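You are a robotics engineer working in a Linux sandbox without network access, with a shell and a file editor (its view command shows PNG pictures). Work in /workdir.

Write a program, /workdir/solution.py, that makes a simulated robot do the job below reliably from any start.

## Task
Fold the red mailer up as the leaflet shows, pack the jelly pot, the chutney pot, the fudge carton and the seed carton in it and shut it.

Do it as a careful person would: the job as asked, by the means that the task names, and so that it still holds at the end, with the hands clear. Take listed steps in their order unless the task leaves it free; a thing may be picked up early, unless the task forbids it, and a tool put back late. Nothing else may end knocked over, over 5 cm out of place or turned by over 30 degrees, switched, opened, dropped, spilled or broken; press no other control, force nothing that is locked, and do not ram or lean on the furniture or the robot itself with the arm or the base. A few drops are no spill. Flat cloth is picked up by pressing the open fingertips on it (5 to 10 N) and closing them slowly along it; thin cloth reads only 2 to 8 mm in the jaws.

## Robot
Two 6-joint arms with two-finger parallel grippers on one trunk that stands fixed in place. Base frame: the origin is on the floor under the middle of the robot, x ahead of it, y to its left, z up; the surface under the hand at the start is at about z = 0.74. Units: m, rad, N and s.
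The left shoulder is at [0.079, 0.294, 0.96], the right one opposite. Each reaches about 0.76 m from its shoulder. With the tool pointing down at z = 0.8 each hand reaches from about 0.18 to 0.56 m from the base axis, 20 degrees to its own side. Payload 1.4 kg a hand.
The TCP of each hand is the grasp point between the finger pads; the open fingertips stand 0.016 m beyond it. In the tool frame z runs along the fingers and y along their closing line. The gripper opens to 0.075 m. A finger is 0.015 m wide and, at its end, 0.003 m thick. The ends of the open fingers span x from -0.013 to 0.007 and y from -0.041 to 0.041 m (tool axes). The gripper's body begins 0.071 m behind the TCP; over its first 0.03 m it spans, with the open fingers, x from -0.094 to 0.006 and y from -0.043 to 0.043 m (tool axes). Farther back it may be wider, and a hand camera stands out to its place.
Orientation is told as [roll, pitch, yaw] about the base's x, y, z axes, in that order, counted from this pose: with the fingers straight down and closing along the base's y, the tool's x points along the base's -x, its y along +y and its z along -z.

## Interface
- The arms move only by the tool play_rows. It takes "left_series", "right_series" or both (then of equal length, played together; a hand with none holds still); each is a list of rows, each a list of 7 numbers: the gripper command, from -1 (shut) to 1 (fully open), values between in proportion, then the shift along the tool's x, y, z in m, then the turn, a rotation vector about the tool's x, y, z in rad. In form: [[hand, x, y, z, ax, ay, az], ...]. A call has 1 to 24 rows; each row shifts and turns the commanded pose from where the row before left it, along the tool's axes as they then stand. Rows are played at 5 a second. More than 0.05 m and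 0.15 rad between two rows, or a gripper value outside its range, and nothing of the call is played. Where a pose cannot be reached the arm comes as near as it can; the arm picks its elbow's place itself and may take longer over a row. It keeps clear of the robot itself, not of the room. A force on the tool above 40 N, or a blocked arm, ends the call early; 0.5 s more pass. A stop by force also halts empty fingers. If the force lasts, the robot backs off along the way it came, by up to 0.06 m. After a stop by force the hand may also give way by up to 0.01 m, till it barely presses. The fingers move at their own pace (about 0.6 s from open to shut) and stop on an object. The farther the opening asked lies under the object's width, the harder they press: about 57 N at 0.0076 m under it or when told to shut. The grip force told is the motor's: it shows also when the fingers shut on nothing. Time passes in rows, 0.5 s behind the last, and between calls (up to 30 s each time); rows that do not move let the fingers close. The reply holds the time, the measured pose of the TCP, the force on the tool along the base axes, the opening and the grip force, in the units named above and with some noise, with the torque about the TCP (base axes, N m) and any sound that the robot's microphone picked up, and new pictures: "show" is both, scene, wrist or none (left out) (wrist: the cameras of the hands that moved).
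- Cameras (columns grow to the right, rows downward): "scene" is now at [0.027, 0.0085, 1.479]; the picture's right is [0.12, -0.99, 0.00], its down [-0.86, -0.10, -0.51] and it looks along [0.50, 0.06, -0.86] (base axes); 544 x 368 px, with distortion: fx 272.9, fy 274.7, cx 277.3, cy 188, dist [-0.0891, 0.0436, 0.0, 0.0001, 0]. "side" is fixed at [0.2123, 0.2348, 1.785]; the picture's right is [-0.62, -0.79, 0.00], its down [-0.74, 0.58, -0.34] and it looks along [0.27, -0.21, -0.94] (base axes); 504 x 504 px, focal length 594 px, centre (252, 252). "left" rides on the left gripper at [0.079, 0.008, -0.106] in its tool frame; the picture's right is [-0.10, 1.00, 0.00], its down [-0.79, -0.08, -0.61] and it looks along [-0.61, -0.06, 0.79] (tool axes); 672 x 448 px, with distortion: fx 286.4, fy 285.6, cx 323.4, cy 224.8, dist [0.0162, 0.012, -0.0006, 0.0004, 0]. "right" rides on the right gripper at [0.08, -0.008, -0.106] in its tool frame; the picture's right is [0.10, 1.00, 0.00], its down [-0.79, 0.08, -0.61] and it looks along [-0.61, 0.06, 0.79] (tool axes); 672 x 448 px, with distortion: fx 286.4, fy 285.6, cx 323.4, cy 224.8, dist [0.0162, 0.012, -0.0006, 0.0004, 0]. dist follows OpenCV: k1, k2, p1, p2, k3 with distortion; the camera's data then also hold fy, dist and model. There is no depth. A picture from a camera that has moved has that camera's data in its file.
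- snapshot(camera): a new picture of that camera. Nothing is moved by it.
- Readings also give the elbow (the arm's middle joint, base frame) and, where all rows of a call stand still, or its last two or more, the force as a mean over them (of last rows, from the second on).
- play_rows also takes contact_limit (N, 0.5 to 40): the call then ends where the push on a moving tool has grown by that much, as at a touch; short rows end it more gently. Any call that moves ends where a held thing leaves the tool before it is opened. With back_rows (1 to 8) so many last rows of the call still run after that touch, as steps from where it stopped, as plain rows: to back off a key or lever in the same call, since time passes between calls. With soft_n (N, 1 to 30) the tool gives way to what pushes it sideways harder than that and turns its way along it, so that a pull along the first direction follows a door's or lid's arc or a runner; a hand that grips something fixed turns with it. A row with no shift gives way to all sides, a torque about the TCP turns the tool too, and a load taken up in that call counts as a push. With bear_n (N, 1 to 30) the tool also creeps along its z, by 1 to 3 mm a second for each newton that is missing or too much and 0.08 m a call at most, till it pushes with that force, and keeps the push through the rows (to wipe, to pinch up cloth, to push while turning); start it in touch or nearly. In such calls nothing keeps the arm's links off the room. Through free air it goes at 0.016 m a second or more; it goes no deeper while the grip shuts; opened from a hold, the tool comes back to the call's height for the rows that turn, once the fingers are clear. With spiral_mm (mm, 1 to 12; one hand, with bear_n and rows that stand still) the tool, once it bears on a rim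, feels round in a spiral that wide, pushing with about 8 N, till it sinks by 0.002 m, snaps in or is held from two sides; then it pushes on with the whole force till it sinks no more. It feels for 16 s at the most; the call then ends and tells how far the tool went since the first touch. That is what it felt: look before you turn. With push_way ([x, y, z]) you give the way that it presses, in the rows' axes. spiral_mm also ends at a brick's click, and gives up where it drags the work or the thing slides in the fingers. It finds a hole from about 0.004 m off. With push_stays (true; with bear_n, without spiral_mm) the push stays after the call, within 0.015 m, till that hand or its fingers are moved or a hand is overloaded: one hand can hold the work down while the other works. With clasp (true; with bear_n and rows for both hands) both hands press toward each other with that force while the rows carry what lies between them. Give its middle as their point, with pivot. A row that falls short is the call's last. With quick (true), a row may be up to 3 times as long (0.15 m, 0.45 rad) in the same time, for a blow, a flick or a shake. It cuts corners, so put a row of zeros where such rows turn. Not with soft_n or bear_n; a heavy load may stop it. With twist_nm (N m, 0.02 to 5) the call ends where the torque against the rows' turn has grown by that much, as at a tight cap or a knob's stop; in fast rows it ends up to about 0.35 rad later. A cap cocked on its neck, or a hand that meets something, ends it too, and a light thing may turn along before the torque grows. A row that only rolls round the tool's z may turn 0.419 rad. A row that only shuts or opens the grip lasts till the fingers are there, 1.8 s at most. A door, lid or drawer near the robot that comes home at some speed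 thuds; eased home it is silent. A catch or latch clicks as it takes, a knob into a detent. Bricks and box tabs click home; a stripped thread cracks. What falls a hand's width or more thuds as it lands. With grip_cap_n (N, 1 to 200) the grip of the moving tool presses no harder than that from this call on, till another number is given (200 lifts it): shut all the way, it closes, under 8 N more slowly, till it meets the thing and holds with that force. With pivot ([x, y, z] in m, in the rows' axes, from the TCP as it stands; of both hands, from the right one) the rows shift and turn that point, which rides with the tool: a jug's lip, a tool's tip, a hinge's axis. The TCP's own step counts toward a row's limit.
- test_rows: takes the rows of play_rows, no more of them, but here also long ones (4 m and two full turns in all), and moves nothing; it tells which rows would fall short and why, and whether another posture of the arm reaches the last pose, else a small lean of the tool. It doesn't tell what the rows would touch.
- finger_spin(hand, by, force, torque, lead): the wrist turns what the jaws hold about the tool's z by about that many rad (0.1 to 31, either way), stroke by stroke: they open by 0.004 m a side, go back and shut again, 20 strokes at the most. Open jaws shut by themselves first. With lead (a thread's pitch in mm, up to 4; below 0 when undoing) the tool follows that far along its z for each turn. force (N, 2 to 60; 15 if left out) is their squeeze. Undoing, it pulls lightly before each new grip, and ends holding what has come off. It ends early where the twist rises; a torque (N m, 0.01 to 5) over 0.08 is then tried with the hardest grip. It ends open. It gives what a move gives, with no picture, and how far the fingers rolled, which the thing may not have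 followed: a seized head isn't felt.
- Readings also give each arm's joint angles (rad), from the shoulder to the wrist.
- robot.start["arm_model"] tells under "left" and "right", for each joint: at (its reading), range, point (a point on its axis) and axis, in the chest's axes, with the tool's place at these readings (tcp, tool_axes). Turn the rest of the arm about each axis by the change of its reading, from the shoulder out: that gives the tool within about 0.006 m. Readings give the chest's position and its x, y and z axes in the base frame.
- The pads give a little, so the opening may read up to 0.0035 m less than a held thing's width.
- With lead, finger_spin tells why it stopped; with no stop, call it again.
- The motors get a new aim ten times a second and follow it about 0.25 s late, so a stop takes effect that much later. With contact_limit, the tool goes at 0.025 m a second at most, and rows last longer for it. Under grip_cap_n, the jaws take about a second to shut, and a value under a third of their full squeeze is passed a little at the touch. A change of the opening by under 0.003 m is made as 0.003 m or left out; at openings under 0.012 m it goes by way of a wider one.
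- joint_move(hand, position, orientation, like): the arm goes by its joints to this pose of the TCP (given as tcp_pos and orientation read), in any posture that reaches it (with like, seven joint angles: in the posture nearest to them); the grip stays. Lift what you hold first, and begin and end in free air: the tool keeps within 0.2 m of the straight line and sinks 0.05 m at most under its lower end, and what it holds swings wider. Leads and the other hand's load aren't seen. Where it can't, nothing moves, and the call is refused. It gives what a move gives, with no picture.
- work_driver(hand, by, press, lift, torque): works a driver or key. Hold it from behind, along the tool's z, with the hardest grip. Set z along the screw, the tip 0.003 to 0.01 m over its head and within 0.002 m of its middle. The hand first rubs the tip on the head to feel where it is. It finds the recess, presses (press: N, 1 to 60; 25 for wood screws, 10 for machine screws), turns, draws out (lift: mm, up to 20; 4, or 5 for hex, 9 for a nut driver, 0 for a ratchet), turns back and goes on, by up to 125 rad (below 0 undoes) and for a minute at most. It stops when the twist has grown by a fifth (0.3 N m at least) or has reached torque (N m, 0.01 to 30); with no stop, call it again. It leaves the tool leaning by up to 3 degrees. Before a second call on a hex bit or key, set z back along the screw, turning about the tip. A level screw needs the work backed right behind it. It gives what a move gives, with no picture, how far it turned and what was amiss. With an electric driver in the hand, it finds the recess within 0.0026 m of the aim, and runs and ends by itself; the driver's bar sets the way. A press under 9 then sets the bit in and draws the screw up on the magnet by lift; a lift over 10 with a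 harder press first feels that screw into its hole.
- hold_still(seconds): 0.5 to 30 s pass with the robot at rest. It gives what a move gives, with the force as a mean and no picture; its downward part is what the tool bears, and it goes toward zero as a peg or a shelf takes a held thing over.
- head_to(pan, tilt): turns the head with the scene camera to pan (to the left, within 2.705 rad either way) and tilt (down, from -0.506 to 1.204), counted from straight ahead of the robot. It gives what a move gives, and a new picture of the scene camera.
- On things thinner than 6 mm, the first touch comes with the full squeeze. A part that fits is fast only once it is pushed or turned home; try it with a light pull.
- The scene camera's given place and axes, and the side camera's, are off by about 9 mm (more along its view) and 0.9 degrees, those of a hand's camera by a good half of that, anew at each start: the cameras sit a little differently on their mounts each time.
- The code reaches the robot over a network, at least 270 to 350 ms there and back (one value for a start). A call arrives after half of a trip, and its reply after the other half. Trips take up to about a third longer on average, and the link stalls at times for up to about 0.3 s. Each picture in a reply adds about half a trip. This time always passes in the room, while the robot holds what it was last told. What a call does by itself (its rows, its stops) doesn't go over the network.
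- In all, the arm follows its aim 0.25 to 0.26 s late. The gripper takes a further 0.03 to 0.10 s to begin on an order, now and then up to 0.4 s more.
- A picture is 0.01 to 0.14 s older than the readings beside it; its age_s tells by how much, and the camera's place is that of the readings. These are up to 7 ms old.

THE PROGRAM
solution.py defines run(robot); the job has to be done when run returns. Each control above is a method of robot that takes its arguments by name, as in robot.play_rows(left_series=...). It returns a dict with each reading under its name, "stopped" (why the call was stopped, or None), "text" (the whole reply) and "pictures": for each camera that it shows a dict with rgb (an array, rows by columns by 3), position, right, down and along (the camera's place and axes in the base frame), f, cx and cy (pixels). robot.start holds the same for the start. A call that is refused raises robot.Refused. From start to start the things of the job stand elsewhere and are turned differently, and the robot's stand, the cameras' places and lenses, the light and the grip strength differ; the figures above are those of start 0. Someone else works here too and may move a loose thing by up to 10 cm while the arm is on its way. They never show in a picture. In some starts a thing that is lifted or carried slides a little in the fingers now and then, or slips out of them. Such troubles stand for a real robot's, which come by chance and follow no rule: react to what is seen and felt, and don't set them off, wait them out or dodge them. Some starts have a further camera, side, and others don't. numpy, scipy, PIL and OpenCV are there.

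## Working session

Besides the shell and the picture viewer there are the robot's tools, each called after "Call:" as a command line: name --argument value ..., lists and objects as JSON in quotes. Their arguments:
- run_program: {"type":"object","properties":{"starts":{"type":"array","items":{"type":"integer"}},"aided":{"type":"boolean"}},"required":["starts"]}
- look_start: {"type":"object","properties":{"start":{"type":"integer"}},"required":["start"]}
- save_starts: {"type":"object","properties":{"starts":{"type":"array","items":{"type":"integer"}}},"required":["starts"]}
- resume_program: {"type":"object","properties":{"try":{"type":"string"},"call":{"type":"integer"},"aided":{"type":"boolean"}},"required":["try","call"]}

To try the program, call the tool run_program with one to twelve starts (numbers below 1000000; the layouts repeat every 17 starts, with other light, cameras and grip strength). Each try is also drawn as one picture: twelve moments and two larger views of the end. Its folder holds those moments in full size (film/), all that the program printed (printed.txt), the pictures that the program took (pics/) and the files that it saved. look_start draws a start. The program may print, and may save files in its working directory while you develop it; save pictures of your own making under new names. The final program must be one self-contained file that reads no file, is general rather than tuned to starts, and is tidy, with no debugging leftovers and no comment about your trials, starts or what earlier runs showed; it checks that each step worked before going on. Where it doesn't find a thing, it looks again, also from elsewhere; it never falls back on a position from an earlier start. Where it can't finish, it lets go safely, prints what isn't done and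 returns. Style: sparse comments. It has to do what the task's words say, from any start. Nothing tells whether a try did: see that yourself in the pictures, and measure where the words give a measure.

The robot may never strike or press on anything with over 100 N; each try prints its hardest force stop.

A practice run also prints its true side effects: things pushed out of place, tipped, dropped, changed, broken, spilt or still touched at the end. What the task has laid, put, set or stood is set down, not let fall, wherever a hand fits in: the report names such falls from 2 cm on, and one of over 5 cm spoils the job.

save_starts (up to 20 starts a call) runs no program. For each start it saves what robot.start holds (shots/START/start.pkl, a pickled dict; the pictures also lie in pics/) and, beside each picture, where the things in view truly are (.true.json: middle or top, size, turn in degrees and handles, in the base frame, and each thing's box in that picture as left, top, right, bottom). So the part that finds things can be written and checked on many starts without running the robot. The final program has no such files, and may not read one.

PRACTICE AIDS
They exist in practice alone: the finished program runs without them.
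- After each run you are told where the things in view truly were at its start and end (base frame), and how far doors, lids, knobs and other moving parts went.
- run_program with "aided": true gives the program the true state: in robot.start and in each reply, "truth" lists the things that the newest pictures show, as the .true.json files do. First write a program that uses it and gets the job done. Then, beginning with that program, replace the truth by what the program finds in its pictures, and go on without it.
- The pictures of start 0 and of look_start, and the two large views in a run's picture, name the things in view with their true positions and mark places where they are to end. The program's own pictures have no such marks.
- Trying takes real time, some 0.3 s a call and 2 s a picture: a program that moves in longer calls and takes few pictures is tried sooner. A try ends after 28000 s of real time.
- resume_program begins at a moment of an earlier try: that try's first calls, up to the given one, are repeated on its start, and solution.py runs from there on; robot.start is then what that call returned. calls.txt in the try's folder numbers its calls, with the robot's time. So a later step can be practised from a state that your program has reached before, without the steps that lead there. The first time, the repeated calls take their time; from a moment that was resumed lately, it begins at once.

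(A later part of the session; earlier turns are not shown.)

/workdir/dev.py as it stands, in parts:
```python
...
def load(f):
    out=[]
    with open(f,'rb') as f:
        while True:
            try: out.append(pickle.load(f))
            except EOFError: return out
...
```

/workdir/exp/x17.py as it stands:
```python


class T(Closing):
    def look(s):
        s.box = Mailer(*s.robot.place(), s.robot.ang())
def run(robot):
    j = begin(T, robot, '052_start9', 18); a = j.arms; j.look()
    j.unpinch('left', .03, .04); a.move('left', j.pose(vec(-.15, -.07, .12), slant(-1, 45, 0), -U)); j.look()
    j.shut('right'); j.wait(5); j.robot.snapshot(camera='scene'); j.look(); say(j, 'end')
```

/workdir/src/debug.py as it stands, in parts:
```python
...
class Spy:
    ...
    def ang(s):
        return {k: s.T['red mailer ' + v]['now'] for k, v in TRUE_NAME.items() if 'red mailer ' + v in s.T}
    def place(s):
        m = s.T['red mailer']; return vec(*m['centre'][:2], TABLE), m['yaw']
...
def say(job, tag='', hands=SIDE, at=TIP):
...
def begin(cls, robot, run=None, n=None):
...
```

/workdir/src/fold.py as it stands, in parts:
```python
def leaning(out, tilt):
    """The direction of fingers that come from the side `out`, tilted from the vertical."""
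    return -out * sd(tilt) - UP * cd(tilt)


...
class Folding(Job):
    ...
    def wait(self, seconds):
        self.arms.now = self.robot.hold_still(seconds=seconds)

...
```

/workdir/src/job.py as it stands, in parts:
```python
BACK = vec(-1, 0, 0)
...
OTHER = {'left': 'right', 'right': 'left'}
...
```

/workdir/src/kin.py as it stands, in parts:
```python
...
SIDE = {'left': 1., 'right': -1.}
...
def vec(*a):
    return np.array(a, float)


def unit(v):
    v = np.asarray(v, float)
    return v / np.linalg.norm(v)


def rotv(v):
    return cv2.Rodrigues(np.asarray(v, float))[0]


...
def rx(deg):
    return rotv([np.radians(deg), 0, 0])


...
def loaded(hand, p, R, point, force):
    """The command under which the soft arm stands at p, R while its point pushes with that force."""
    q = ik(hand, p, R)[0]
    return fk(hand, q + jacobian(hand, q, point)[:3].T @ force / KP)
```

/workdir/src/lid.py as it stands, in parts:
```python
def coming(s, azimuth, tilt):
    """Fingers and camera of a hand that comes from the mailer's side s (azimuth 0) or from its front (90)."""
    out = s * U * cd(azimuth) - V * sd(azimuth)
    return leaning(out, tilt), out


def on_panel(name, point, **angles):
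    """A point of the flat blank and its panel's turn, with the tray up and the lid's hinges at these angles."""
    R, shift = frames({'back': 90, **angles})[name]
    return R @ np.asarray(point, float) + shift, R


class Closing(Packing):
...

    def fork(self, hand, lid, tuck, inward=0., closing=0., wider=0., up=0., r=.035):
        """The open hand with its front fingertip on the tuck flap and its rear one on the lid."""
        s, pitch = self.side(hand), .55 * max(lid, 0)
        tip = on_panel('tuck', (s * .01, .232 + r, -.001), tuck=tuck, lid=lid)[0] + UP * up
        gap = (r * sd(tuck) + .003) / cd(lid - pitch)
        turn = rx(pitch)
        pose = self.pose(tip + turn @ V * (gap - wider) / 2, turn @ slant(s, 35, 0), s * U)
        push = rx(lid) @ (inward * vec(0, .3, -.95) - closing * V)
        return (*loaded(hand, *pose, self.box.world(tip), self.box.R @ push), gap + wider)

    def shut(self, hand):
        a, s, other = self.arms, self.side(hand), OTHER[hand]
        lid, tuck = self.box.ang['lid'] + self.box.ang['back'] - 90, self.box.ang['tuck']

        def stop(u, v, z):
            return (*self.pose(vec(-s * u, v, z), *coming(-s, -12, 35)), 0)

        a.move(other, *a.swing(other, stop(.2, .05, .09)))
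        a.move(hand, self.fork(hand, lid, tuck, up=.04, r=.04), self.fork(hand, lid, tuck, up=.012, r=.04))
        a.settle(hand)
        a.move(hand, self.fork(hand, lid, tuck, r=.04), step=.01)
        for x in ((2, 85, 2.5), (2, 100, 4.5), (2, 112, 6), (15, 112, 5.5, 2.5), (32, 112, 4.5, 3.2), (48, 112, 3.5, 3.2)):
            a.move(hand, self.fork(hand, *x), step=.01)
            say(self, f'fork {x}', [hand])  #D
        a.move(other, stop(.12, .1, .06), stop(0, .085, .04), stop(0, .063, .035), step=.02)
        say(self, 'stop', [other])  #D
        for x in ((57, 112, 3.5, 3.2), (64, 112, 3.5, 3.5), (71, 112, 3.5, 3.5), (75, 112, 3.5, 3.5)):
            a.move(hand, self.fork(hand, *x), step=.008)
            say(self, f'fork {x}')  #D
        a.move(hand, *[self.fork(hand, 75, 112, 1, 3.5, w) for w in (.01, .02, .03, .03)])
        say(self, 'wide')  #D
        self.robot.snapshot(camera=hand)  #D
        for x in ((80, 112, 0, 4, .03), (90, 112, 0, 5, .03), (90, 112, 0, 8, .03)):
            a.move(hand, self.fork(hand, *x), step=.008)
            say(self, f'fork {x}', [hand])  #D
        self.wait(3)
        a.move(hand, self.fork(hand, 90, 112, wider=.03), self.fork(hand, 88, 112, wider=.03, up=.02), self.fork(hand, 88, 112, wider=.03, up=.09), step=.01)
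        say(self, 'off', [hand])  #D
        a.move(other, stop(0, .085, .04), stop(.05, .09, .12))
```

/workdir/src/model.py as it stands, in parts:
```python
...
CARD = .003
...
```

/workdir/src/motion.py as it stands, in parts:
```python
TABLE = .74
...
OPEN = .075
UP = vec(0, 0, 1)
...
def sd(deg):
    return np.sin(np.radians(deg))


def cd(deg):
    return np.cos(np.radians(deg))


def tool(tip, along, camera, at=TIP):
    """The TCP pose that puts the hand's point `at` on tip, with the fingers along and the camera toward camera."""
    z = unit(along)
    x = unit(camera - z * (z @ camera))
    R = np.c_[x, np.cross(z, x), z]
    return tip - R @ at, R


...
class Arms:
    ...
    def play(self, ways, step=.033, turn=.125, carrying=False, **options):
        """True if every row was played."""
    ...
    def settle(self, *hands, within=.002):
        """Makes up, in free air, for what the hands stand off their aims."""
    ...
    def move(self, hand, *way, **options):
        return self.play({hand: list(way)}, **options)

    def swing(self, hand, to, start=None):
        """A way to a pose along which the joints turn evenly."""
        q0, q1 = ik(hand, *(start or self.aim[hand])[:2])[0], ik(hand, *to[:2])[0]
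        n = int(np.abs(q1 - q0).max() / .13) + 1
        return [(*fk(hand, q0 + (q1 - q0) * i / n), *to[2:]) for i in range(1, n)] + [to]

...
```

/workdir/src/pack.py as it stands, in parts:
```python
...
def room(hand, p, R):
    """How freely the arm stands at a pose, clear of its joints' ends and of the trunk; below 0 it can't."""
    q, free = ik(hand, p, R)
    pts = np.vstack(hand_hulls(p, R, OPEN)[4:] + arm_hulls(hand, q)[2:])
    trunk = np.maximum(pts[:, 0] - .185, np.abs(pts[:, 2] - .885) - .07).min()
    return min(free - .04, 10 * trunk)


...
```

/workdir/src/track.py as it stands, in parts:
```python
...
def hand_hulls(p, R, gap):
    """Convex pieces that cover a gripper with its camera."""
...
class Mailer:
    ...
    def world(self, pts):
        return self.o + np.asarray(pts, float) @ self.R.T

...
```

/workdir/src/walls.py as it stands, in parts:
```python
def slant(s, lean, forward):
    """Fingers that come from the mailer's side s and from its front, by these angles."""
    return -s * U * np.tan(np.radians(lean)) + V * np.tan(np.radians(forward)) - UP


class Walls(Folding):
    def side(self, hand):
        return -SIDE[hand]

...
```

```bash
cd /workdir && cat geo.py dev.py mk2.sh; cat runs/053_start9/printed.txt; cat runs/054_start9/printed.txt
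```

```text
"""offline: exec src files + clearance tools"""
import numpy as np
from scipy.optimize import nnls
for f in ('kin','model','track','motion','job','fold','walls','pack','lid'):
    exec(open(f'/workdir/src/{f}.py').read())
np.set_printoptions(precision=3, suppress=True, linewidth=200)
def dist(A,B):
    c=A.mean(0); A=A-c; B=B-c
    M=np.r_[np.c_[A.T,-B.T],[np.r_[np.ones(len(A)),np.zeros(len(B))]*30],[np.r_[np.zeros(len(A)),np.ones(len(B))]*30]]
    x,r=nnls(M,vec(0,0,0,30,30),maxiter=2000); return r
BODY=np.array([(x,y,z) for x in(-.1,.16) for y in(-.4,.4) for z in(.84,.93)])
def panels(m):
    F=frames(m.ang)
    return {n:m.world(np.r_[np.c_[p[3],0*p[3][:,0]],np.c_[p[3],0*p[3][:,0]+CARD]]@F[n][0].T+F[n][1]) for n,p in PANELS.items()}
def whole(h,pose,gap):
    q,room=ik(h,*pose[:2]); return hand_hulls(*pose[:2],gap),arm_hulls(h,q),room,q
PART=['tipA','fingA','tipB','fingB','body','wrist','cam','bracket']
def check(m,poses,tag='',skip_tips=True,show=True):
    """poses: {hand:(p,R,gap)}"""
    P=panels(m); out=tag+' '; W={}; worst=1
    for h,ps in poses.items():
        H,A,room,q=whole(h,ps,ps[2] if len(ps)>2 else 0); W[h]=H+A[1:]
        d=sorted((dist(x,y),PART[i] if i<8 else 'arm',n) for i,x in enumerate(H+A[2:]) for n,y in P.items() if not(skip_tips and i in(0,2)))
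        body=min(dist(x,BODY) for x in H[4:]+A[2:]); tab=min(x[:,2].min() for x in H[4:]+A[2:])-TABLE
        out+=f'| {h[0]} room {room:.2f}(J{np.argmin(np.minimum(q-Q_LO,Q_HI-q))+1}) body {body*1e3:.0f} tab {tab*1e3:.0f} {d[0][1]}-{d[0][2]} {d[0][0]*1e3:.0f} '
    if len(W)==2: out+=f"| hh {min(dist(x,y) for x in W['left'] for y in W['right'])*1e3:.0f}"
    if show: print(out)
    return out
def P(m,tip,along,camera,at=TIP): return tool(m.world(tip),m.R@np.asarray(along,float),m.R@np.asarray(camera,float),at)
def margin(m,h,ps,skip=(),tips=True):
    Pn=panels(m); H,A,room,q=whole(h,ps,ps[2] if len(ps)>2 else 0)
    d=min((dist(x,y),PART[i] if i<8 else 'arm',n) for i,x in enumerate(H+A[2:]) for n,y in Pn.items() if not(tips and i in(0,2)) and not (n in skip and i<4)
          and np.linalg.norm(x.mean(0)-y.mean(0))<.22)
    body=min(dist(x,BODY) for x in H[4:]+A[2:]); tab=min(x[:,2].min() for x in H[4:]+A[2:])-TABLE
    return min(d[0],body-.025,tab-.01,room*.08),d
def dirn(lean,fw,s=1): return -s*U*np.tan(np.radians(lean))+V*np.tan(np.radians(fw))-UP
def eartip(m,s,t,a,r=.04,off=.005,z=.028):
    F=frames(m.ang)['back' if t>0 else 'front']
    return F[0]@vec(s*(.1+r*cd(a)+off*sd(a)),t*(.059+z),CARD/2+r*sd(a)-off*cd(a))+F[1]
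exec(open('/workdir/src/kin.py').read()+open('/workdir/src/model.py').read()+open('/workdir/src/track.py').read())
import pickle
np.set_printoptions(precision=2,suppress=True,linewidth=200)
def pose(d,h): return np.array(d[h+'_tcp_pos']),Rot.from_euler('xyz',d[h+'_orientation']).as_matrix()@R0
def joints(d,h): return np.delete(d[h+'_joint angles'],2)
def load(f):
    out=[]
    with open(f,'rb') as f:
        while True:
            try: out.append(pickle.load(f))
            except EOFError: return out
AB={'front wall':'front','back wall':'back','lid':'lid','tuck flap':'tuck'}
for a,n in(('right','R'),('left','L')):
    AB.update({f'{a} front ear':'fear'+n,f'{a} back ear':'bear'+n,f'{a} outer wall':'outer'+n,f'{a} wall top':'top'+n,f'{a} inner wall':'inner'+n,f'{a} lid wing':'wing'+n})
def truth(T,old=None):
    ang=dict(old.ang) if old else {}; m=old
    for t in T or []:
        if t['name']=='red mailer': m=Mailer(vec(*t['centre'][:2],.74),t['yaw'])
        elif 'now' in t: ang[AB[t['name'][11:]]]=t['now']
    m=m.copy(); m.ang=ang
    return m
def mkview(pic,cam,r,shift):
    v=View(pic); v.red_from=.6; hulls=[]; own=[]
    if cam in SIDE:
        p,R=pose(r,cam); v.p=v.p+R@shift[cam]; v.pivot=p; v.sd=(.008,3.)
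        own=hand_hulls(p,R,r[cam+'_finger_gap'])[:5]; v.tool=(v.R.T@(p-v.p),v.R.T@R)
    else: v.pivot=v.p.copy(); v.sd=(.01,1.)
    for h in SIDE:
        if h!=cam: hulls+=hand_hulls(*pose(r,h),r[h+'_finger_gap'])+arm_hulls(h,joints(r,h))
    v.blind=cover(v,own,4)|cover(v,hulls,5)
    return v
def draw(v,m,sc=1):
    im=cv2.resize(v.rgb,None,fx=sc,fy=sc,interpolation=cv2.INTER_CUBIC)
    F=frames(m.ang); eye=m.local(v.p)
    for c in cv2.findContours(v.blind.astype(np.uint8),cv2.RETR_LIST,cv2.CHAIN_APPROX_NONE)[0]: cv2.polylines(im,[(c*sc).astype(np.int32)],True,(0,120,255),1)
    up=np.array([(F[n][0].T@(eye-F[n][1]))[2]>CARD/2 for n in NAMES]); P=place(F,EDGE_PANEL,np.c_[EDGE_AT,CARD*up[EDGE_PANEL]])
    for p in v.project(m.world(P[~hidden(F,eye,P,EDGE_PANEL)])):
        if np.abs(p).max()<2000: cv2.circle(im,tuple(((p+.5)*sc).astype(int)),1,(255,255,0),-1)
    if getattr(v,'match',None):
        for p,r in zip(v.match['px'],v.match['miss']): cv2.circle(im,tuple(((p+.5)*sc).astype(int)),1,(0,255,0) if abs(r)<1.5 else (255,0,255),-1)
    return im
def tile(ims,cols,out='/workdir/tmp/a.png'):
    h=max(i.shape[0] for i in ims);w=max(i.shape[1] for i in ims)
    W=np.zeros((h*((len(ims)+cols-1)//cols),w*cols,3),np.uint8)
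    for k,i in enumerate(ims): W[k//cols*h:k//cols*h+i.shape[0],k%cols*w:k%cols*w+i.shape[1]]=i
    cv2.imwrite(out,W[...,::-1])
#!/bin/bash
cd /workdir/src; cat kin.py model.py track.py motion.py job.py fold.py walls.py pack.py lid.py debug.py ../"$1" > ../solution.py; cd ..; python3 -m py_compile solution.py
#8 fork (2, 85, 2.5) r[  8  48 180] F[ 0.1  0.  -2.8] g37 | M[0 0 1] y0 t0 | lid=-3 tuck=92
#9 fork (2, 100, 4.5) r[ 10  50 170] F[-0.2  0.7 -4.8] g37 | M[0 0 1] y0 t0 | tuck=106
#10 fork (2, 112, 6) r[ 10  52 164] F[-1.2  1.7 -7.6] g37 | M[0 0 1] y0 t0 | tuck=116
#11 fork (15, 112, 6, 2) r[ 10  21 152] F[ 0.1  1.2 -5.4] g35 | M[1 2 1] y0 t0 | lid=14
#12 fork (32, 112, 6, 2.5) r[  9   4 143] F[-1.5  3.1 -7.9] g35 | M[1 2 1] y0 t0 | lid=25
#13 fork (48, 112, 6, 2.5) r[  8  -4 128] F[-1.4  3.6 -6.6] g38 | M[-1  9  1] y0 t0 | lid=37
#14 stop l[-1 75 40] F[-0.1 -1.1 -0.2] g0 | M[-1  9  1] y0 t0 | 
#15 fork (57, 112, 6.5, 2.5) l[-2 75 39] F[-0.1 -1.1  0.1] g0 r[  8 -13 114] F[-0.1  3.  -4.1] g38 | M[-1  9  1] y0 t0 | lid=46
#16 fork (64, 112, 6.5, 2.5) l[-2 76 39] F[-0.1 -1.4  0.3] g0 r[  7 -18  98] F[ 1.6  1.4 -1.1] g39 | M[-1 10  1] y0 t0 | lid=56
#17 fork (71, 112, 6.5, 2.5) l[-2 80 39] F[-0.2 -2.   1.1] g0 r[  8 -19  86] F[ 1.7  0.9 -0.3] g42 | M[-1 14  1] y0 t0 | lid=64 tuck=112
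#18 wide l[-3 79 39] F[-0.  -1.9  1. ] g0 r[  6 -20  89] F[ 2.8 -6.9 -0.2] g71 | M[-1 14  2] y0 t0 | lid=50 tuck=69
#20 fork (80, 112, 0, 4, 0.03) r[  3 -18  89] F[-2.5 -0.2 -9.9] g73 | M[-1 13  1] y0 t0 | front=91 lid=48
#21 fork (90, 112, 0, 5, 0.03) r[ -3 -13  88] F[ -3.1   2.8 -12.9] g73 | M[-3 16  1] y-1 t0 | 
  >>#22 ['stopped in row 8 (right hand): the arm was blocked (hand on something outside); the commanded pose is now the measured one']
#22 fork (90, 112, 0, 12, 0.03) r[ -2  -8 101] F[-0.3  0.4 -0.3] g74 | M[-3 16  1] y-1 t0 | lid=45
#24 off r[ 13 -44 111] F[ 6.3 -9.9 12.4] g74 | M[  7 -16   1] y0 t0 | front=89 lid=39
#27 end l[-61 116 124] F[-2.  -2.8  6.1] g0 r[  5 -28 112] F[ 5.9 -9.3 11.8] g74 | M[0 0 1] y0 t0 | 
#6 fork (2, 85, 2.5) r[  9  48 180] F[-0.5  0.5 -3.7] g37 | M[0 0 1] y0 t0 | lid=-5 tuck=93
#7 fork (2, 100, 4.5) r[ 10  52 175] F[-1.7  1.4 -7.4] g37 | M[0 0 1] y0 t0 | lid=-6 tuck=101
#8 fork (2, 112, 6) r[ 10  65 171] F[-0.7  0.  -6.8] g37 | M[0 0 1] y0 t0 | lid=-13 tuck=112
#9 fork (15, 112, 5.5, 2.5) r[  8  40 172] F[-1.7  0.1 -9.1] g37 | M[0 0 1] y0 t0 | lid=-1 tuck=107
#10 fork (32, 112, 4.5, 3.2) r[  8  20 167] F[ -4.1   2.7 -12.3] g37 | M[0 0 1] y0 t0 | lid=10
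#11 fork (48, 112, 3.5, 3.2) r[  6  15 162] F[ -5.5   3.9 -13. ] g37 | M[0 0 1] y0 t0 | lid=12 tuck=116
#12 stop l[-7 91 47] F[ 1.7 -2.3 -3.8] g0 | M[0 1 1] y0 t0 | lid=18 tuck=111
#13 fork (57, 112, 3.5, 3.2) l[-10  88  45] F[ 2.  -2.2 -2.9] g0 r[ -1   6 152] F[ -6.2   6.5 -13.7] g41 | M[-5 11  1] y1 t0 | lid=24
#14 fork (64, 112, 3.5, 3.5) l[-17  84  40] F[ 2.3 -2.6 -0.1] g0 r[ -4   3 144] F[ -4.8   5.4 -12.8] g41 | M[-8 20  1] y2 t0 | lid=30 tuck=109
#15 fork (71, 112, 3.5, 3.5) l[-17  86  40] F[ 2.3 -2.8  0.2] g0 r[ -3   5 141] F[ -5.3   6.3 -13.4] g41 | M[-8 20  2] y2 t0 | tuck=114
#16 fork (75, 112, 3.5, 3.5) l[-17  89  40] F[ 2.1 -3.3  0.8] g0 r[-15  -2 132] F[ -4.1   6.9 -13.4] g44 | M[-10  23   1] y1 t0 | lid=38 tuck=110
#17 wide l[-4 78 41] F[ 0.1 -2.3  2.2] g0 r[  9 -46  57] F[ 2.  -2.4 -0.3] g73 | M[ 4 13  1] y3 t0 | lid=78 tuck=67
#19 fork (80, 112, 0, 4, 0.03) r[ 13 -45  45] F[ 2.1 -3.8 -0.4] g73 | M[ 4 12  1] y3 t0 | front=90 lid=84 tuck=61
#20 fork (90, 112, 0, 5, 0.03) r[  9 -35  39] F[-0.9  0.7 -6.9] g73 | M[ 4 12  1] y3 t0 | 
#21 fork (90, 112, 0, 8, 0.03) r[ 11 -36  37] F[-0.2 -0.4 -8.8] g73 | M[ 4 12  1] y3 t0 | tuck=56
#23 off r[ 11 -37 127] F[ 3.5 -5.9  5.3] g72 | M[ 4 11  1] y2 t0 | lid=53 tuck=58
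#26 end l[-53  80 121] F[-0.3 -0.   1.9] g0 r[  5 -47 128] F[ 3.1 -5.7  5. ] g72 | M[0 0 1] y0 t0 | 
```

```bash
cd /workdir
python3 - <<'E'
import re
s=open('src/lid.py').read()
i=s.index('    def fork(')
s=s[:i]+'''    def fork(self, hand, lid, tuck, inward=0., closing=0., wider=0., up=0., r=.035):
        """The open hand with its front fingertip on the tuck flap and its rear one on the lid."""
        s, pitch = self.side(hand), .55 * max(lid, 0)
        tip = on_panel('tuck', (s * .02, .232 + r, -.001), tuck=tuck, lid=lid)[0] + UP * up
        gap = (r * sd(tuck) + .003) / cd(lid - pitch) + wider
        turn = rx(pitch)
        pose = self.pose(tip + turn @ V * gap / 2, turn @ slant(s, 35, 0), s * U)
        push = rx(lid) @ (-inward * UP - closing * V)
        return (*loaded(hand, *pose, self.box.world(tip), self.box.R @ push), gap)

    def on_lid(self, hand, z, force=0., u=.05, v=-.02):
        s = self.side(hand)
        tip = vec(s * u, v, z)
        return (*loaded(hand, *self.pose(tip, *coming(s, 15, 45)), self.box.world(tip), -UP * force), 0)

    def shut(self, hand):
        a, s, other = self.arms, self.side(hand), OTHER[hand]
        lid, tuck = self.box.ang['lid'] + self.box.ang['back'] - 90, self.box.ang['tuck']
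        a.move(other, *a.swing(other, self.on_lid(other, .13, u=.17)))
        a.move(hand, *[self.fork(hand, lid, tuck, up=up, r=.04, wider=.016) for up in (.04, .012)])
        a.settle(hand)
        a.move(hand, self.fork(hand, lid, tuck, r=.04, wider=.016), step=.01)
        for x in ((0, 85, 2.5, 0, .016), (0, 100, 4.5, 0, .016), (0, 112, 6.5, 0, .016), (0, 112, 6.5), (15, 112, 5, 1), (32, 112, 4, 1.5), (48, 112, 3, 2),
                  (60, 112, 2.5, 2), (70, 112, 2, 2.2), (78, 112, 2, 2.5)):
            a.move(hand, self.fork(hand, *x), self.fork(hand, *x), step=.01)
            say(self, f'fork {x}', [hand])  #D
        self.robot.snapshot(camera=other)  #D
        a.move(other, self.on_lid(other, .115), self.on_lid(other, .08, 3), step=.015)
        say(self, 'over')  #D
        p, R = a.pose(hand)
        a.move(hand, (p - R[:, 2] * .01, R), (p - R[:, 2] * .08, R), step=.012)
        say(self, 'out')  #D
        for z, f in ((.07, 4), (.061, 5), (.061, 9), (.061, 14)):
            a.move(other, self.on_lid(other, z, f), self.on_lid(other, z, f), step=.01)
            say(self, f'press {f}', [other])  #D
        self.wait(4)
        a.move(other, self.on_lid(other, .065), self.on_lid(other, .13), step=.015)
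        say(self, 'off', [other])  #D
'''
open('src/lid.py','w').write(s)
E
./mk2.sh exp/x17.py
```

```text
(no output)
```

Call:
resume_program --try "052_start9" --call 345 --aided true

```text
start 9: the program ran to its end; ended at 794 s after 28 calls; force stops 0; side effects: none; picture: runs/055_start9/film.png
truly, at the start (base frame, m): red mailer middle [0.377, -0.114, 0.741], turned -80.0 degrees; jelly pot middle [0.328, 0.328, 0.756], turned -15.0 degrees; red mailer inside top [0.381, -0.114, 0.743], turned -80.0 degrees; chutney pot middle [0.538, 0.393, 0.756], turned 62.0 degrees; fudge carton middle [0.326, -0.467, 0.75], turned 87.0 degrees; seed carton middle [0.398, -0.538, 0.749], turned -38.0 degrees; red mailer left front ear middle [0.27, -0.005, 0.741], turned to -0.0 degrees (shut 90.0, open 0.0); red mailer left wall top middle [0.349, 0.048, 0.741], turned to 0.0 degrees (shut 90.0, open 0.0); red mailer left inner wall middle [0.343, 0.079, 0.741], turned to 0.0 degrees (shut 90.0, open 0.0); red mailer left outer wall middle [0.354, 0.016, 0.741], turned to -0.0 degrees (shut 90.0, open 0.0); red mailer front wall middle [0.291, -0.13, 0.741], turned to 0.0 degrees (shut 90.0, open 0.0); red mailer left back ear middle [0.441, 0.025, 0.741], turned to 0.0 degrees (shut 90.0, open 0.0); red mailer right front ear middle [0.314, -0.253, 0.741], turned to -0.0 degrees (shut 90.0, open 0.0); red mailer right outer wall middle [0.4, -0.245, 0.741], turned to -0.0 degrees (shut 90.0, open 0.0); red mailer right wall top middle [0.406, -0.277, 0.741], turned to 0.0 degrees (shut 90.0, open 0.0); red mailer right inner wall middle [0.412, -0.308, 0.741], turned to 0.0 degrees (shut 90.0, open 0.0)
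truly, at the end (base frame, m): red mailer middle [0.442, -0.002, 0.741], turned -88.0 degrees; jelly pot middle [0.467, 0.041, 0.759], turned -79.0 degrees; red mailer inside top [0.446, -0.001, 0.743], turned -88.0 degrees; chutney pot middle [0.419, 0.045, 0.759], turned 56.0 degrees; seed carton middle [0.445, -0.007, 0.752], turned 3.0 degrees; red mailer left wall top middle [0.438, 0.099, 0.8], turned to 81.6 degrees (shut 90.0, open 0.0); red mailer lid middle [0.442, -0.002, 0.797], turned to 91.1 degrees (shut 90.0, open 0.0); red mailer right front ear middle [0.413, -0.103, 0.77], turned to 89.5 degrees (shut 90.0, open 0.0); red mailer right wall top middle [0.446, -0.102, 0.799], turned to 91.7 degrees (shut 90.0, open 0.0); red mailer left lid wing middle [0.438, 0.088, 0.776], turned to 95.5 degrees (shut 90.0, open 0.0); red mailer front wall middle [0.383, -0.004, 0.77], turned to 89.2 degrees (shut 90.0, open 0.0); red mailer tuck flap middle [0.386, -0.004, 0.769], turned to 88.5 degrees (shut 90.0, open 0.0); red mailer left inner wall middle [0.438, 0.095, 0.772], turned to 97.7 degrees (shut 90.0, open 0.0); red mailer left outer wall middle [0.438, 0.102, 0.771], turned to 89.6 degrees (shut 90.0, open 0.0); red mailer right lid wing middle [0.445, -0.09, 0.776], turned to 99.7 degrees (shut 90.0, open 0.0); red mailer right inner wall middle [0.446, -0.098, 0.771], turned to 87.6 degrees (shut 90.0, open 0.0)
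truly, parts that move: red mailer left front ear turns from 90 (shut) to 0 (open) degrees: -0 at the start, -0 to 89.5 on the way, 89.5 at the end; red mailer left wall top turns from 90 (shut) to 0 (open) degrees: 0 at the start, 0 to 81.6 on the way, 81.6 at the end; red mailer left inner wall turns from 90 (shut) to 0 (open) degrees: 0 at the start, 0 to 97.7 on the way, 97.7 at the end; red mailer left outer wall turns from 90 (shut) to 0 (open) degrees: -0 at the start, -0 to 89.6 on the way, 89.6 at the end; red mailer front wall turns from 90 (shut) to 0 (open) degrees: 0 at the start, 0 to 89.8 on the way, 89.2 at the end; red mailer left back ear turns from 90 (shut) to 0 (open) degrees: 0 at the start, 0 to 89.5 on the way, 89.5 at the end; red mailer right front ear turns from 90 (shut) to 0 (open) degrees: -0 at the start, -0 to 89.5 on the way, 89.5 at the end; red mailer right outer wall turns from 90 (shut) to 0 (open) degrees: -0 at the start, -0 to 89.5 on the way, 89.5 at the end
#8 fork (0, 85, 2.5, 0, 0.016) r[ 18  53 179] F[-0.6  0.6 -4. ] g53 | M[0 0 1] y0 t0 | lid=-4 tuck=92
#9 fork (0, 100, 4.5, 0, 0.016) r[ 19  51 167] F[-0.2  0.5 -4.5] g53 | M[0 0 1] y0 t0 | lid=-2 tuck=107
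#10 fork (0, 112, 6.5, 0, 0.016) r[ 20  47 158] F[-0.6  1.4 -7.2] g53 | M[0 0 1] y0 t0 | lid=0 tuck=116
#11 fork (0, 112, 6.5) r[ 20  37 157] F[-0.2  1.3 -7.2] g36 | M[0 0 1] y0 t0 | lid=3
#12 fork (15, 112, 5, 1) r[ 19  18 152] F[-0.4  0.9 -5.6] g36 | M[0 0 1] y0 t0 | lid=14
#13 fork (32, 112, 4, 1.5) r[ 18   1 143] F[-1.8  2.2 -7.6] g36 | M[0 0 1] y0 t0 | lid=25
#14 fork (48, 112, 3, 2) r[ 18 -20 118] F[-0.9  2.1 -5.6] g39 | M[0 1 1] y0 t0 | lid=44 tuck=114
#15 fork (60, 112, 2.5, 2) r[ 18 -28  98] F[-0.3  1.7 -3.7] g40 | M[0 1 1] y0 t0 | lid=56
#16 fork (70, 112, 2, 2.2) r[ 18 -32  77] F[ 0.5  0.  -1.5] g41 | M[1 6 1] y1 t0 | lid=71 tuck=106
#17 fork (78, 112, 2, 2.5) r[ 14 -23  79] F[ 0.5 -0.5 -2.4] g44 | M[-4 17  1] y2 t0 | front=90 lid=69
#19 over l[-52 -14  85] F[ 1.7 -0.  -3.9] g0 r[ 15 -23  79] F[ 0.1 -0.1 -2.7] g44 | M[-4 17  1] y2 t0 | 
#20 out l[-52 -14  85] F[ 1.7 -0.1 -3.7] g0 r[ 59 -66 128] F[ 2.9 -5.5  4.3] g44 | M[-4 17  1] y2 t0 | tuck=102
#21 press 4 l[-58 -25  62] F[ 0.7 -0.3 -1.9] g0 | M[-4 17  1] y2 t0 | lid=84 tuck=95
#22 press 5 l[-60 -27  50] F[ 0.3 -0.6 -1.7] g0 | M[-4 17  1] y2 t0 | lid=91 tuck=88
#23 press 9 l[-62 -27  49] F[-0.  -1.  -4.9] g0 | M[-4 17  1] y2 t0 | 
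#24 press 14 l[-64 -28  48] F[  0.3  -1.2 -10. ] g0 | M[-4 17  1] y2 t0 | 
#26 off l[-51 -21 132] F[ 0.1 -0.   0.2] g0 | M[-4 17  1] y2 t0 | 
#28 end l[-48 -36 133] F[ 0.3  0.1 -0.1] g0 r[ 61 -86 127] F[ 2.1 -4.4  3.4] g44 | M[0 0 1] y0 t0 |
```

View /workdir/runs/055_start9/film.png

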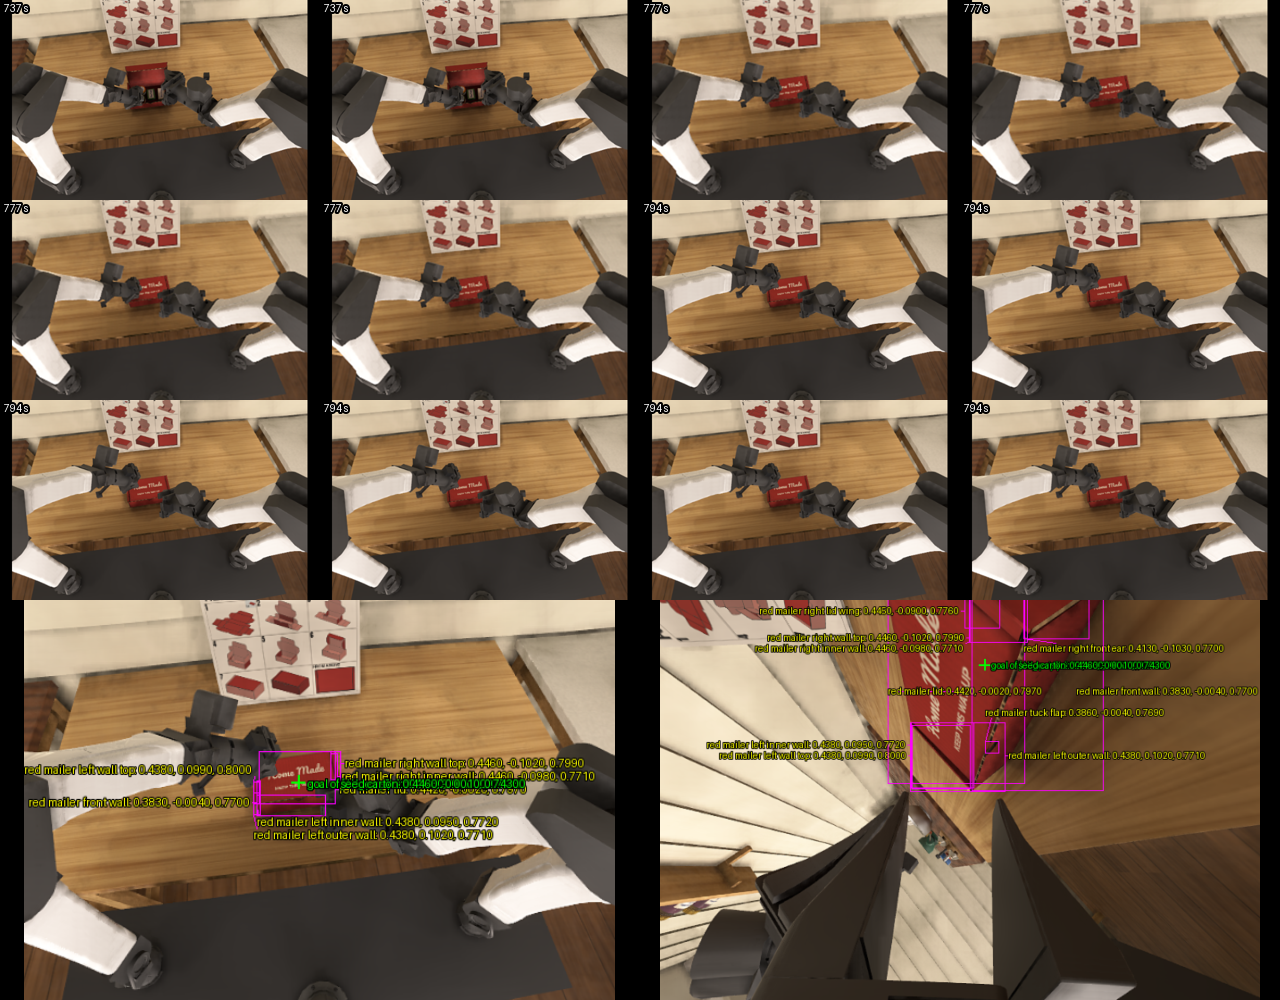

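```bash
cd /workdir
cat > exp/c1.py <<'E'


class T(Closing):
    def look(s):
        s.box = Mailer(*s.robot.place(), s.robot.ang())
def run(robot):
    j = begin(T, robot); a = j.arms; j.look(); m = j.box
    rng = np.random.default_rng(1)
    def far(h): return tool(vec(.3, .42 * SIDE[h], TABLE + .19), -UP, BACK)
    a.play({h: a.swing(h, (*far(h), OPEN)) for h in SIDE})
    j.robot.snapshot(camera='scene'); j.robot.snapshot(camera='side')
    for h in SIDE:
        n = 0
        while n < 26:
            az, tilt, roll = rng.uniform(-15, 100), rng.uniform(0, 58), rng.uniform(-100, 100)
            out = vec(-sd(az), SIDE[h] * cd(az), 0)
            along = leaning(out, tilt)
            cam = rotv(unit(along) * np.radians(roll * (n % 2))) @ (out - UP * .01 * 0)
            c = m.world((rng.uniform(-.07, .07), rng.uniform(-.03, .15), 0))
            tip = c + UP * rng.uniform(.07, .14)
            p, R = tool(tip, along, cam)
            if room(h, p, R) < .08 or np.vstack(hand_hulls(p, R, OPEN))[:, 2].min() < TABLE + .06 or np.vstack(hand_hulls(p, R, OPEN))[:, 0].max() > .6: continue
            way = a.swing(h, (p, R, OPEN))
            if min(np.vstack(hand_hulls(w[0], w[1], OPEN))[:, 2].min() for w in way) < TABLE + .05 or min(room(h, *w[:2]) for w in way) < 0: continue
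            a.move(h, *way); j.robot.snapshot(camera=h); n += 1
        for az, tilt in ((10, 45), (70, 30)):
            out = vec(-sd(az), SIDE[h] * cd(az), 0); tip = m.world((0, .03, CARD))
            at = lambda z: tool(tip + UP * z, leaning(out, tilt), out)
            if min(room(h, *at(z)) for z in (0, .1)) < .05: continue
            a.move(h, *a.swing(h, (*at(.12), 0)), at(.02)); j.robot.snapshot(camera=h)
            for f in (2, 6, 12, 0):
                a.move(h, *[loaded(h, *at(0), tip, -UP * f)] * 3, step=.01); j.robot.snapshot(camera=h)
            a.move(h, at(.12))
        a.move(h, *a.swing(h, (*far(h), OPEN)))
E
./mk2.sh exp/c1.py; python3 -c "
import pickle
d=pickle.load(open('shots/9/start.pkl','rb')); print(d.keys()); print(d['pictures']['left'].keys()); print(d.get('truth'))" | cut -c1-900; cat shots/9/pics/*scene*.true.json | head -c 900
```

```text
dict_keys(['stopped', 'text', 't', 'left_tcp_pos', 'left_orientation', 'left_contact_force', 'left_moment', 'left_finger_gap', 'left_finger_force', 'left_joint angles', 'left_elbow', 'right_tcp_pos', 'right_orientation', 'right_contact_force', 'right_moment', 'right_finger_gap', 'right_finger_force', 'right_joint angles', 'right_elbow', 'chest position', 'chest axes', 'head pan, tilt', 'pictures', 'arm_model'])
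dict_keys(['position', 'right', 'down', 'along', 'f', 'cx', 'cy', 'fy', 'dist', 'model', 'age_s', 'rgb'])
None
{"time_s": 0.0, "things": [{"name": "red mailer", "centre": [0.377, -0.114, 0.741], "size": [0.206, 0.118, 0.003], "yaw": -80.0, "tilt": 0, "foot_top_z": [0.74, 0.743], "box": [259, 160, 337, 219]}, {"name": "jelly pot", "centre": [0.328, 0.328, 0.756], "size": [0.044, 0.044, 0.032], "yaw": -15.0, "tilt": 0, "foot_top_z": [0.74, 0.772], "box": [118, 213, 140, 234]}, {"name": "red mailer inside", "top": [0.381, -0.114, 0.743], "size": [0.162, 0.091], "yaw": -80.0}, {"name": "chutney pot", "centre": [0.538, 0.393, 0.756], "size": [0.044, 0.044, 0.032], "yaw": 62.0, "tilt": 0, "foot_top_z": [0.74, 0.772]}, {"name": "fudge carton", "centre": [0.326, -0.467, 0.75], "size": [0.06, 0.034, 0.02], "yaw": 87.0, "tilt": 0, "foot_top_z": [0.74, 0.76], "box": [409, 180, 435, 196]}, {"name": "seed carton", "centre": [0.398, -0.538, 0.749], "size": [0.056, 0.038, 0.018], "yaw": -38.0, "tilt": 0, "foot_
```

Call:
run_program --starts '[9,1,3]' --aided true

```text
start 9: the program ran to its end; ended at 295 s after 158 calls; force stops 0; side effects: none; picture: runs/056_start9/film.png
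truly, at the start (base frame, m): red mailer middle [0.377, -0.114, 0.741], turned -80.0 degrees; jelly pot middle [0.328, 0.328, 0.756], turned -15.0 degrees; red mailer inside top [0.381, -0.114, 0.743], turned -80.0 degrees; chutney pot middle [0.538, 0.393, 0.756], turned 62.0 degrees; fudge carton middle [0.326, -0.467, 0.75], turned 87.0 degrees; seed carton middle [0.398, -0.538, 0.749], turned -38.0 degrees; red mailer left front ear middle [0.27, -0.005, 0.741], turned to -0.0 degrees (shut 90.0, open 0.0); red mailer left wall top middle [0.349, 0.048, 0.741], turned to 0.0 degrees (shut 90.0, open 0.0); red mailer left inner wall middle [0.343, 0.079, 0.741], turned to 0.0 degrees (shut 90.0, open 0.0); red mailer left outer wall middle [0.354, 0.016, 0.741], turned to -0.0 degrees (shut 90.0, open 0.0); red mailer front wall middle [0.291, -0.13, 0.741], turned to 0.0 degrees (shut 90.0, open 0.0); red mailer left back ear middle [0.441, 0.025, 0.741], turned to 0.0 degrees (shut 90.0, open 0.0); red mailer right front ear middle [0.314, -0.253, 0.741], turned to -0.0 degrees (shut 90.0, open 0.0); red mailer right outer wall middle [0.4, -0.245, 0.741], turned to -0.0 degrees (shut 90.0, open 0.0); red mailer right wall top middle [0.406, -0.277, 0.741], turned to 0.0 degrees (shut 90.0, open 0.0); red mailer right inner wall middle [0.412, -0.308, 0.741], turned to 0.0 degrees (shut 90.0, open 0.0)
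truly, at the end (base frame, m): red mailer middle [0.378, -0.114, 0.741], turned -80.0 degrees; jelly pot middle [0.328, 0.328, 0.756], turned -15.0 degrees; red mailer inside top [0.382, -0.113, 0.743], turned -80.0 degrees; chutney pot middle [0.538, 0.393, 0.756], turned 62.0 degrees; fudge carton middle [0.326, -0.467, 0.75], turned 87.0 degrees; seed carton middle [0.398, -0.538, 0.749], turned -38.0 degrees; red mailer right inner wall middle [0.412, -0.308, 0.742], turned to -0.0 degrees (shut 90.0, open 0.0); red mailer right front ear middle [0.315, -0.253, 0.742], turned to 0.0 degrees (shut 90.0, open 0.0); red mailer right wall top middle [0.407, -0.276, 0.742], turned to -0.0 degrees (shut 90.0, open 0.0); red mailer right outer wall middle [0.401, -0.244, 0.742], turned to 0.0 degrees (shut 90.0, open 0.0); red mailer right back ear middle [0.485, -0.223, 0.742], turned to 0.0 degrees (shut 90.0, open 0.0); red mailer front wall middle [0.292, -0.129, 0.742], turned to 0.0 degrees (shut 90.0, open 0.0); red mailer right lid wing middle [0.571, -0.195, 0.742], turned to 0.0 degrees (shut 90.0, open 0.0); red mailer left inner wall middle [0.344, 0.08, 0.742], turned to -0.0 degrees (shut 90.0, open 0.0); red mailer back wall middle [0.465, -0.099, 0.742], turned to 0.0 degrees (shut 90.0, open 0.0); red mailer left wall top middle [0.349, 0.048, 0.742], turned to -0.0 degrees (shut 90.0, open 0.0)
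truly, parts that move: red mailer left front ear turns from 90 (shut) to 0 (open) degrees: -0 at the start, -0 to -0 on the way, 0 at the end; red mailer left wall top turns from 90 (shut) to 0 (open) degrees: 0 at the start, 0 to 0 on the way, -0 at the end; red mailer left inner wall turns from 90 (shut) to 0 (open) degrees: 0 at the start, 0 to 0 on the way, -0 at the end; red mailer left outer wall turns from 90 (shut) to 0 (open) degrees: -0 at the start, -0 to -0 on the way, 0 at the end; red mailer front wall turns from 90 (shut) to 0 (open) degrees: 0 at the start, 0 to 0 on the way, 0 at the end; red mailer left back ear turns from 90 (shut) to 0 (open) degrees: 0 at the start, 0 to 0 on the way, 0 at the end; red mailer right front ear turns from 90 (shut) to 0 (open) degrees: -0 at the start, -0 to -0 on the way, 0 at the end; red mailer right outer wall turns from 90 (shut) to 0 (open) degrees: -0 at the start, -0 to -0 on the way, 0 at the end
  >>#66 ['stopped in row 7 (left hand): the arm was blocked (hand on something outside); the commanded pose is now the measured one']

start 1: the program ran to its end; ended at 299 s after 157 calls; force stops 0; side effects: none; picture: runs/056_start1/film.png
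truly, at the start (base frame, m): red mailer middle [0.372, 0.095, 0.741], turned -82.0 degrees; jelly pot middle [0.335, 0.402, 0.756], turned 21.0 degrees; red mailer inside top [0.375, 0.096, 0.743], turned -82.0 degrees; chutney pot middle [0.583, 0.347, 0.756], turned 109.0 degrees; fudge carton middle [0.352, -0.206, 0.75], turned -67.0 degrees; seed carton middle [0.467, -0.273, 0.749], turned -97.0 degrees; red mailer right front ear middle [0.304, -0.042, 0.741], turned to -0.0 degrees (shut 90.0, open 0.0); red mailer right wall top middle [0.395, -0.068, 0.741], turned to 0.0 degrees (shut 90.0, open 0.0); red mailer right inner wall middle [0.4, -0.099, 0.741], turned to 0.0 degrees (shut 90.0, open 0.0); red mailer right outer wall middle [0.391, -0.036, 0.741], turned to -0.0 degrees (shut 90.0, open 0.0); red mailer right back ear middle [0.476, -0.017, 0.741], turned to 0.0 degrees (shut 90.0, open 0.0); red mailer front wall middle [0.285, 0.082, 0.741], turned to 0.0 degrees (shut 90.0, open 0.0); red mailer left wall top middle [0.348, 0.258, 0.741], turned to 0.0 degrees (shut 90.0, open 0.0); red mailer left outer wall middle [0.352, 0.226, 0.741], turned to -0.0 degrees (shut 90.0, open 0.0); red mailer left front ear middle [0.267, 0.207, 0.741], turned to -0.0 degrees (shut 90.0, open 0.0); red mailer left inner wall middle [0.343, 0.29, 0.741], turned to 0.0 degrees (shut 90.0, open 0.0)
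truly, at the end (base frame, m): red mailer middle [0.375, 0.098, 0.742], turned -82.0 degrees; jelly pot middle [0.335, 0.402, 0.756], turned 21.0 degrees; red mailer inside top [0.379, 0.099, 0.743], turned -82.0 degrees; chutney pot middle [0.583, 0.347, 0.756], turned 109.0 degrees; fudge carton middle [0.352, -0.206, 0.75], turned -67.0 degrees; seed carton middle [0.467, -0.273, 0.749], turned -97.0 degrees; red mailer left inner wall middle [0.347, 0.293, 0.742], turned to -0.0 degrees (shut 90.0, open 0.0); red mailer left wall top middle [0.351, 0.261, 0.742], turned to -0.0 degrees (shut 90.0, open 0.0); red mailer left outer wall middle [0.356, 0.229, 0.742], turned to 0.0 degrees (shut 90.0, open 0.0); red mailer left front ear middle [0.271, 0.21, 0.742], turned to 0.0 degrees (shut 90.0, open 0.0); red mailer left back ear middle [0.443, 0.236, 0.742], turned to 0.0 degrees (shut 90.0, open 0.0); red mailer left lid wing middle [0.533, 0.236, 0.742], turned to 0.0 degrees (shut 90.0, open 0.0); red mailer front wall middle [0.289, 0.086, 0.742], turned to 0.0 degrees (shut 90.0, open 0.0); red mailer right inner wall middle [0.404, -0.096, 0.742], turned to -0.0 degrees (shut 90.0, open 0.0); red mailer back wall middle [0.463, 0.111, 0.741], turned to 0.0 degrees (shut 90.0, open 0.0); red mailer right wall top middle [0.399, -0.065, 0.742], turned to -0.0 degrees (shut 90.0, open 0.0)
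truly, parts that move: red mailer right front ear turns from 90 (shut) to 0 (open) degrees: -0 at the start, -0 to -0 on the way, 0 at the end; red mailer right wall top turns from 90 (shut) to 0 (open) degrees: 0 at the start, 0 to 0 on the way, -0 at the end; red mailer right inner wall turns from 90 (shut) to 0 (open) degrees: 0 at the start, 0 to 0 on the way, -0 at the end; red mailer right outer wall turns from 90 (shut) to 0 (open) degrees: -0 at the start, -0 to -0 on the way, 0 at the end; red mailer right back ear turns from 90 (shut) to 0 (open) degrees: 0 at the start, 0 to 0 on the way, 0 at the end; red mailer front wall turns from 90 (shut) to 0 (open) degrees: 0 at the start, 0 to 0 on the way, 0 at the end; red mailer left wall top turns from 90 (shut) to 0 (open) degrees: 0 at the start, 0 to 0 on the way, -0 at the end; red mailer left outer wall turns from 90 (shut) to 0 (open) degrees: -0 at the start, -0 to -0 on the way, 0 at the end

start 3: the program ran to its end; ended at 266 s after 137 calls; force stops 0; side effects: none; picture: runs/056_start3/film.png
truly, at the start (base frame, m): red mailer middle [0.35, -0.067, 0.741], turned 8.0 degrees; jelly pot middle [0.228, 0.238, 0.756], turned -139.0 degrees; red mailer inside top [0.35, -0.063, 0.743], turned 8.0 degrees; chutney pot middle [0.332, 0.264, 0.756], turned 80.0 degrees; fudge carton middle [0.351, -0.333, 0.75], turned -131.0 degrees; seed carton middle [0.438, -0.341, 0.749], turned -140.0 degrees; red mailer front wall middle [0.363, -0.154, 0.741], turned to 0.0 degrees (shut 90.0, open 0.0); red mailer lid middle [0.325, 0.106, 0.741], turned to -0.0 degrees (shut 90.0, open 0.0); red mailer back wall middle [0.338, 0.02, 0.741], turned to -0.0 degrees (shut 90.0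, open 0.0); red mailer tuck flap middle [0.314, 0.188, 0.741], turned to -0.0 degrees (shut 90.0, open 0.0); red mailer left lid wing middle [0.213, 0.091, 0.741], turned to 0.0 degrees (shut 90.0, open 0.0); red mailer left front ear middle [0.238, -0.17, 0.741], turned to -0.0 degrees (shut 90.0, open 0.0); red mailer right lid wing middle [0.438, 0.123, 0.741], turned to 0.0 degrees (shut 90.0, open 0.0); red mailer left back ear middle [0.213, 0.001, 0.741], turned to 0.0 degrees (shut 90.0, open 0.0); red mailer right front ear middle [0.487, -0.135, 0.741], turned to -0.0 degrees (shut 90.0, open 0.0); red mailer right back ear middle [0.463, 0.037, 0.741], turned to 0.0 degrees (shut 90.0, open 0.0)
truly, at the end (base frame, m): red mailer middle [0.358, -0.067, 0.742], turned 8.0 degrees; jelly pot middle [0.228, 0.238, 0.756], turned -139.0 degrees; red mailer inside top [0.358, -0.063, 0.743], turned 8.0 degrees; chutney pot middle [0.332, 0.264, 0.756], turned 80.0 degrees; fudge carton middle [0.351, -0.333, 0.75], turned -131.0 degrees; seed carton middle [0.438, -0.341, 0.749], turned -140.0 degrees; red mailer tuck flap middle [0.321, 0.187, 0.742], turned to -0.0 degrees (shut 90.0, open 0.0); red mailer left front ear middle [0.246, -0.171, 0.742], turned to 0.0 degrees (shut 90.0, open 0.0); red mailer front wall middle [0.371, -0.154, 0.742], turned to 0.1 degrees (shut 90.0, open 0.0); red mailer lid middle [0.333, 0.106, 0.742], turned to -0.0 degrees (shut 90.0, open 0.0); red mailer right lid wing middle [0.445, 0.123, 0.742], turned to 0.0 degrees (shut 90.0, open 0.0); red mailer left lid wing middle [0.221, 0.09, 0.742], turned to 0.0 degrees (shut 90.0, open 0.0); red mailer left outer wall middle [0.227, -0.086, 0.742], turned to 0.0 degrees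 (shut 90.0, open 0.0); red mailer left wall top middle [0.195, -0.091, 0.742], turned to -0.0 degrees (shut 90.0, open 0.0); red mailer right front ear middle [0.496, -0.135, 0.742], turned to 0.0 degrees (shut 90.0, open 0.0); red mailer left inner wall middle [0.164, -0.096, 0.742], turned to -0.0 degrees (shut 90.0, open 0.0)
truly, parts that move: red mailer front wall turns from 90 (shut) to 0 (open) degrees: 0 at the start, 0 to 0.1 on the way, 0.1 at the end; red mailer lid turns from 90 (shut) to 0 (open) degrees: -0 at the start, -0 to -0 on the way, -0 at the end; red mailer back wall turns from 90 (shut) to 0 (open) degrees: -0 at the start, -0 to -0 on the way, 0 at the end; red mailer tuck flap turns from 90 (shut) to 0 (open) degrees: -0 at the start, -0 to -0 on the way, -0 at the end; red mailer left lid wing turns from 90 (shut) to 0 (open) degrees: 0 at the start, 0 to 0 on the way, 0 at the end; red mailer left front ear turns from 90 (shut) to 0 (open) degrees: -0 at the start, -0 to -0 on the way, 0 at the end; red mailer right lid wing turns from 90 (shut) to 0 (open) degrees: 0 at the start, 0 to 0 on the way, 0 at the end; red mailer left back ear turns from 90 (shut) to 0 (open) degrees: 0 at the start, 0 to 0 on the way, 0 at the end
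```

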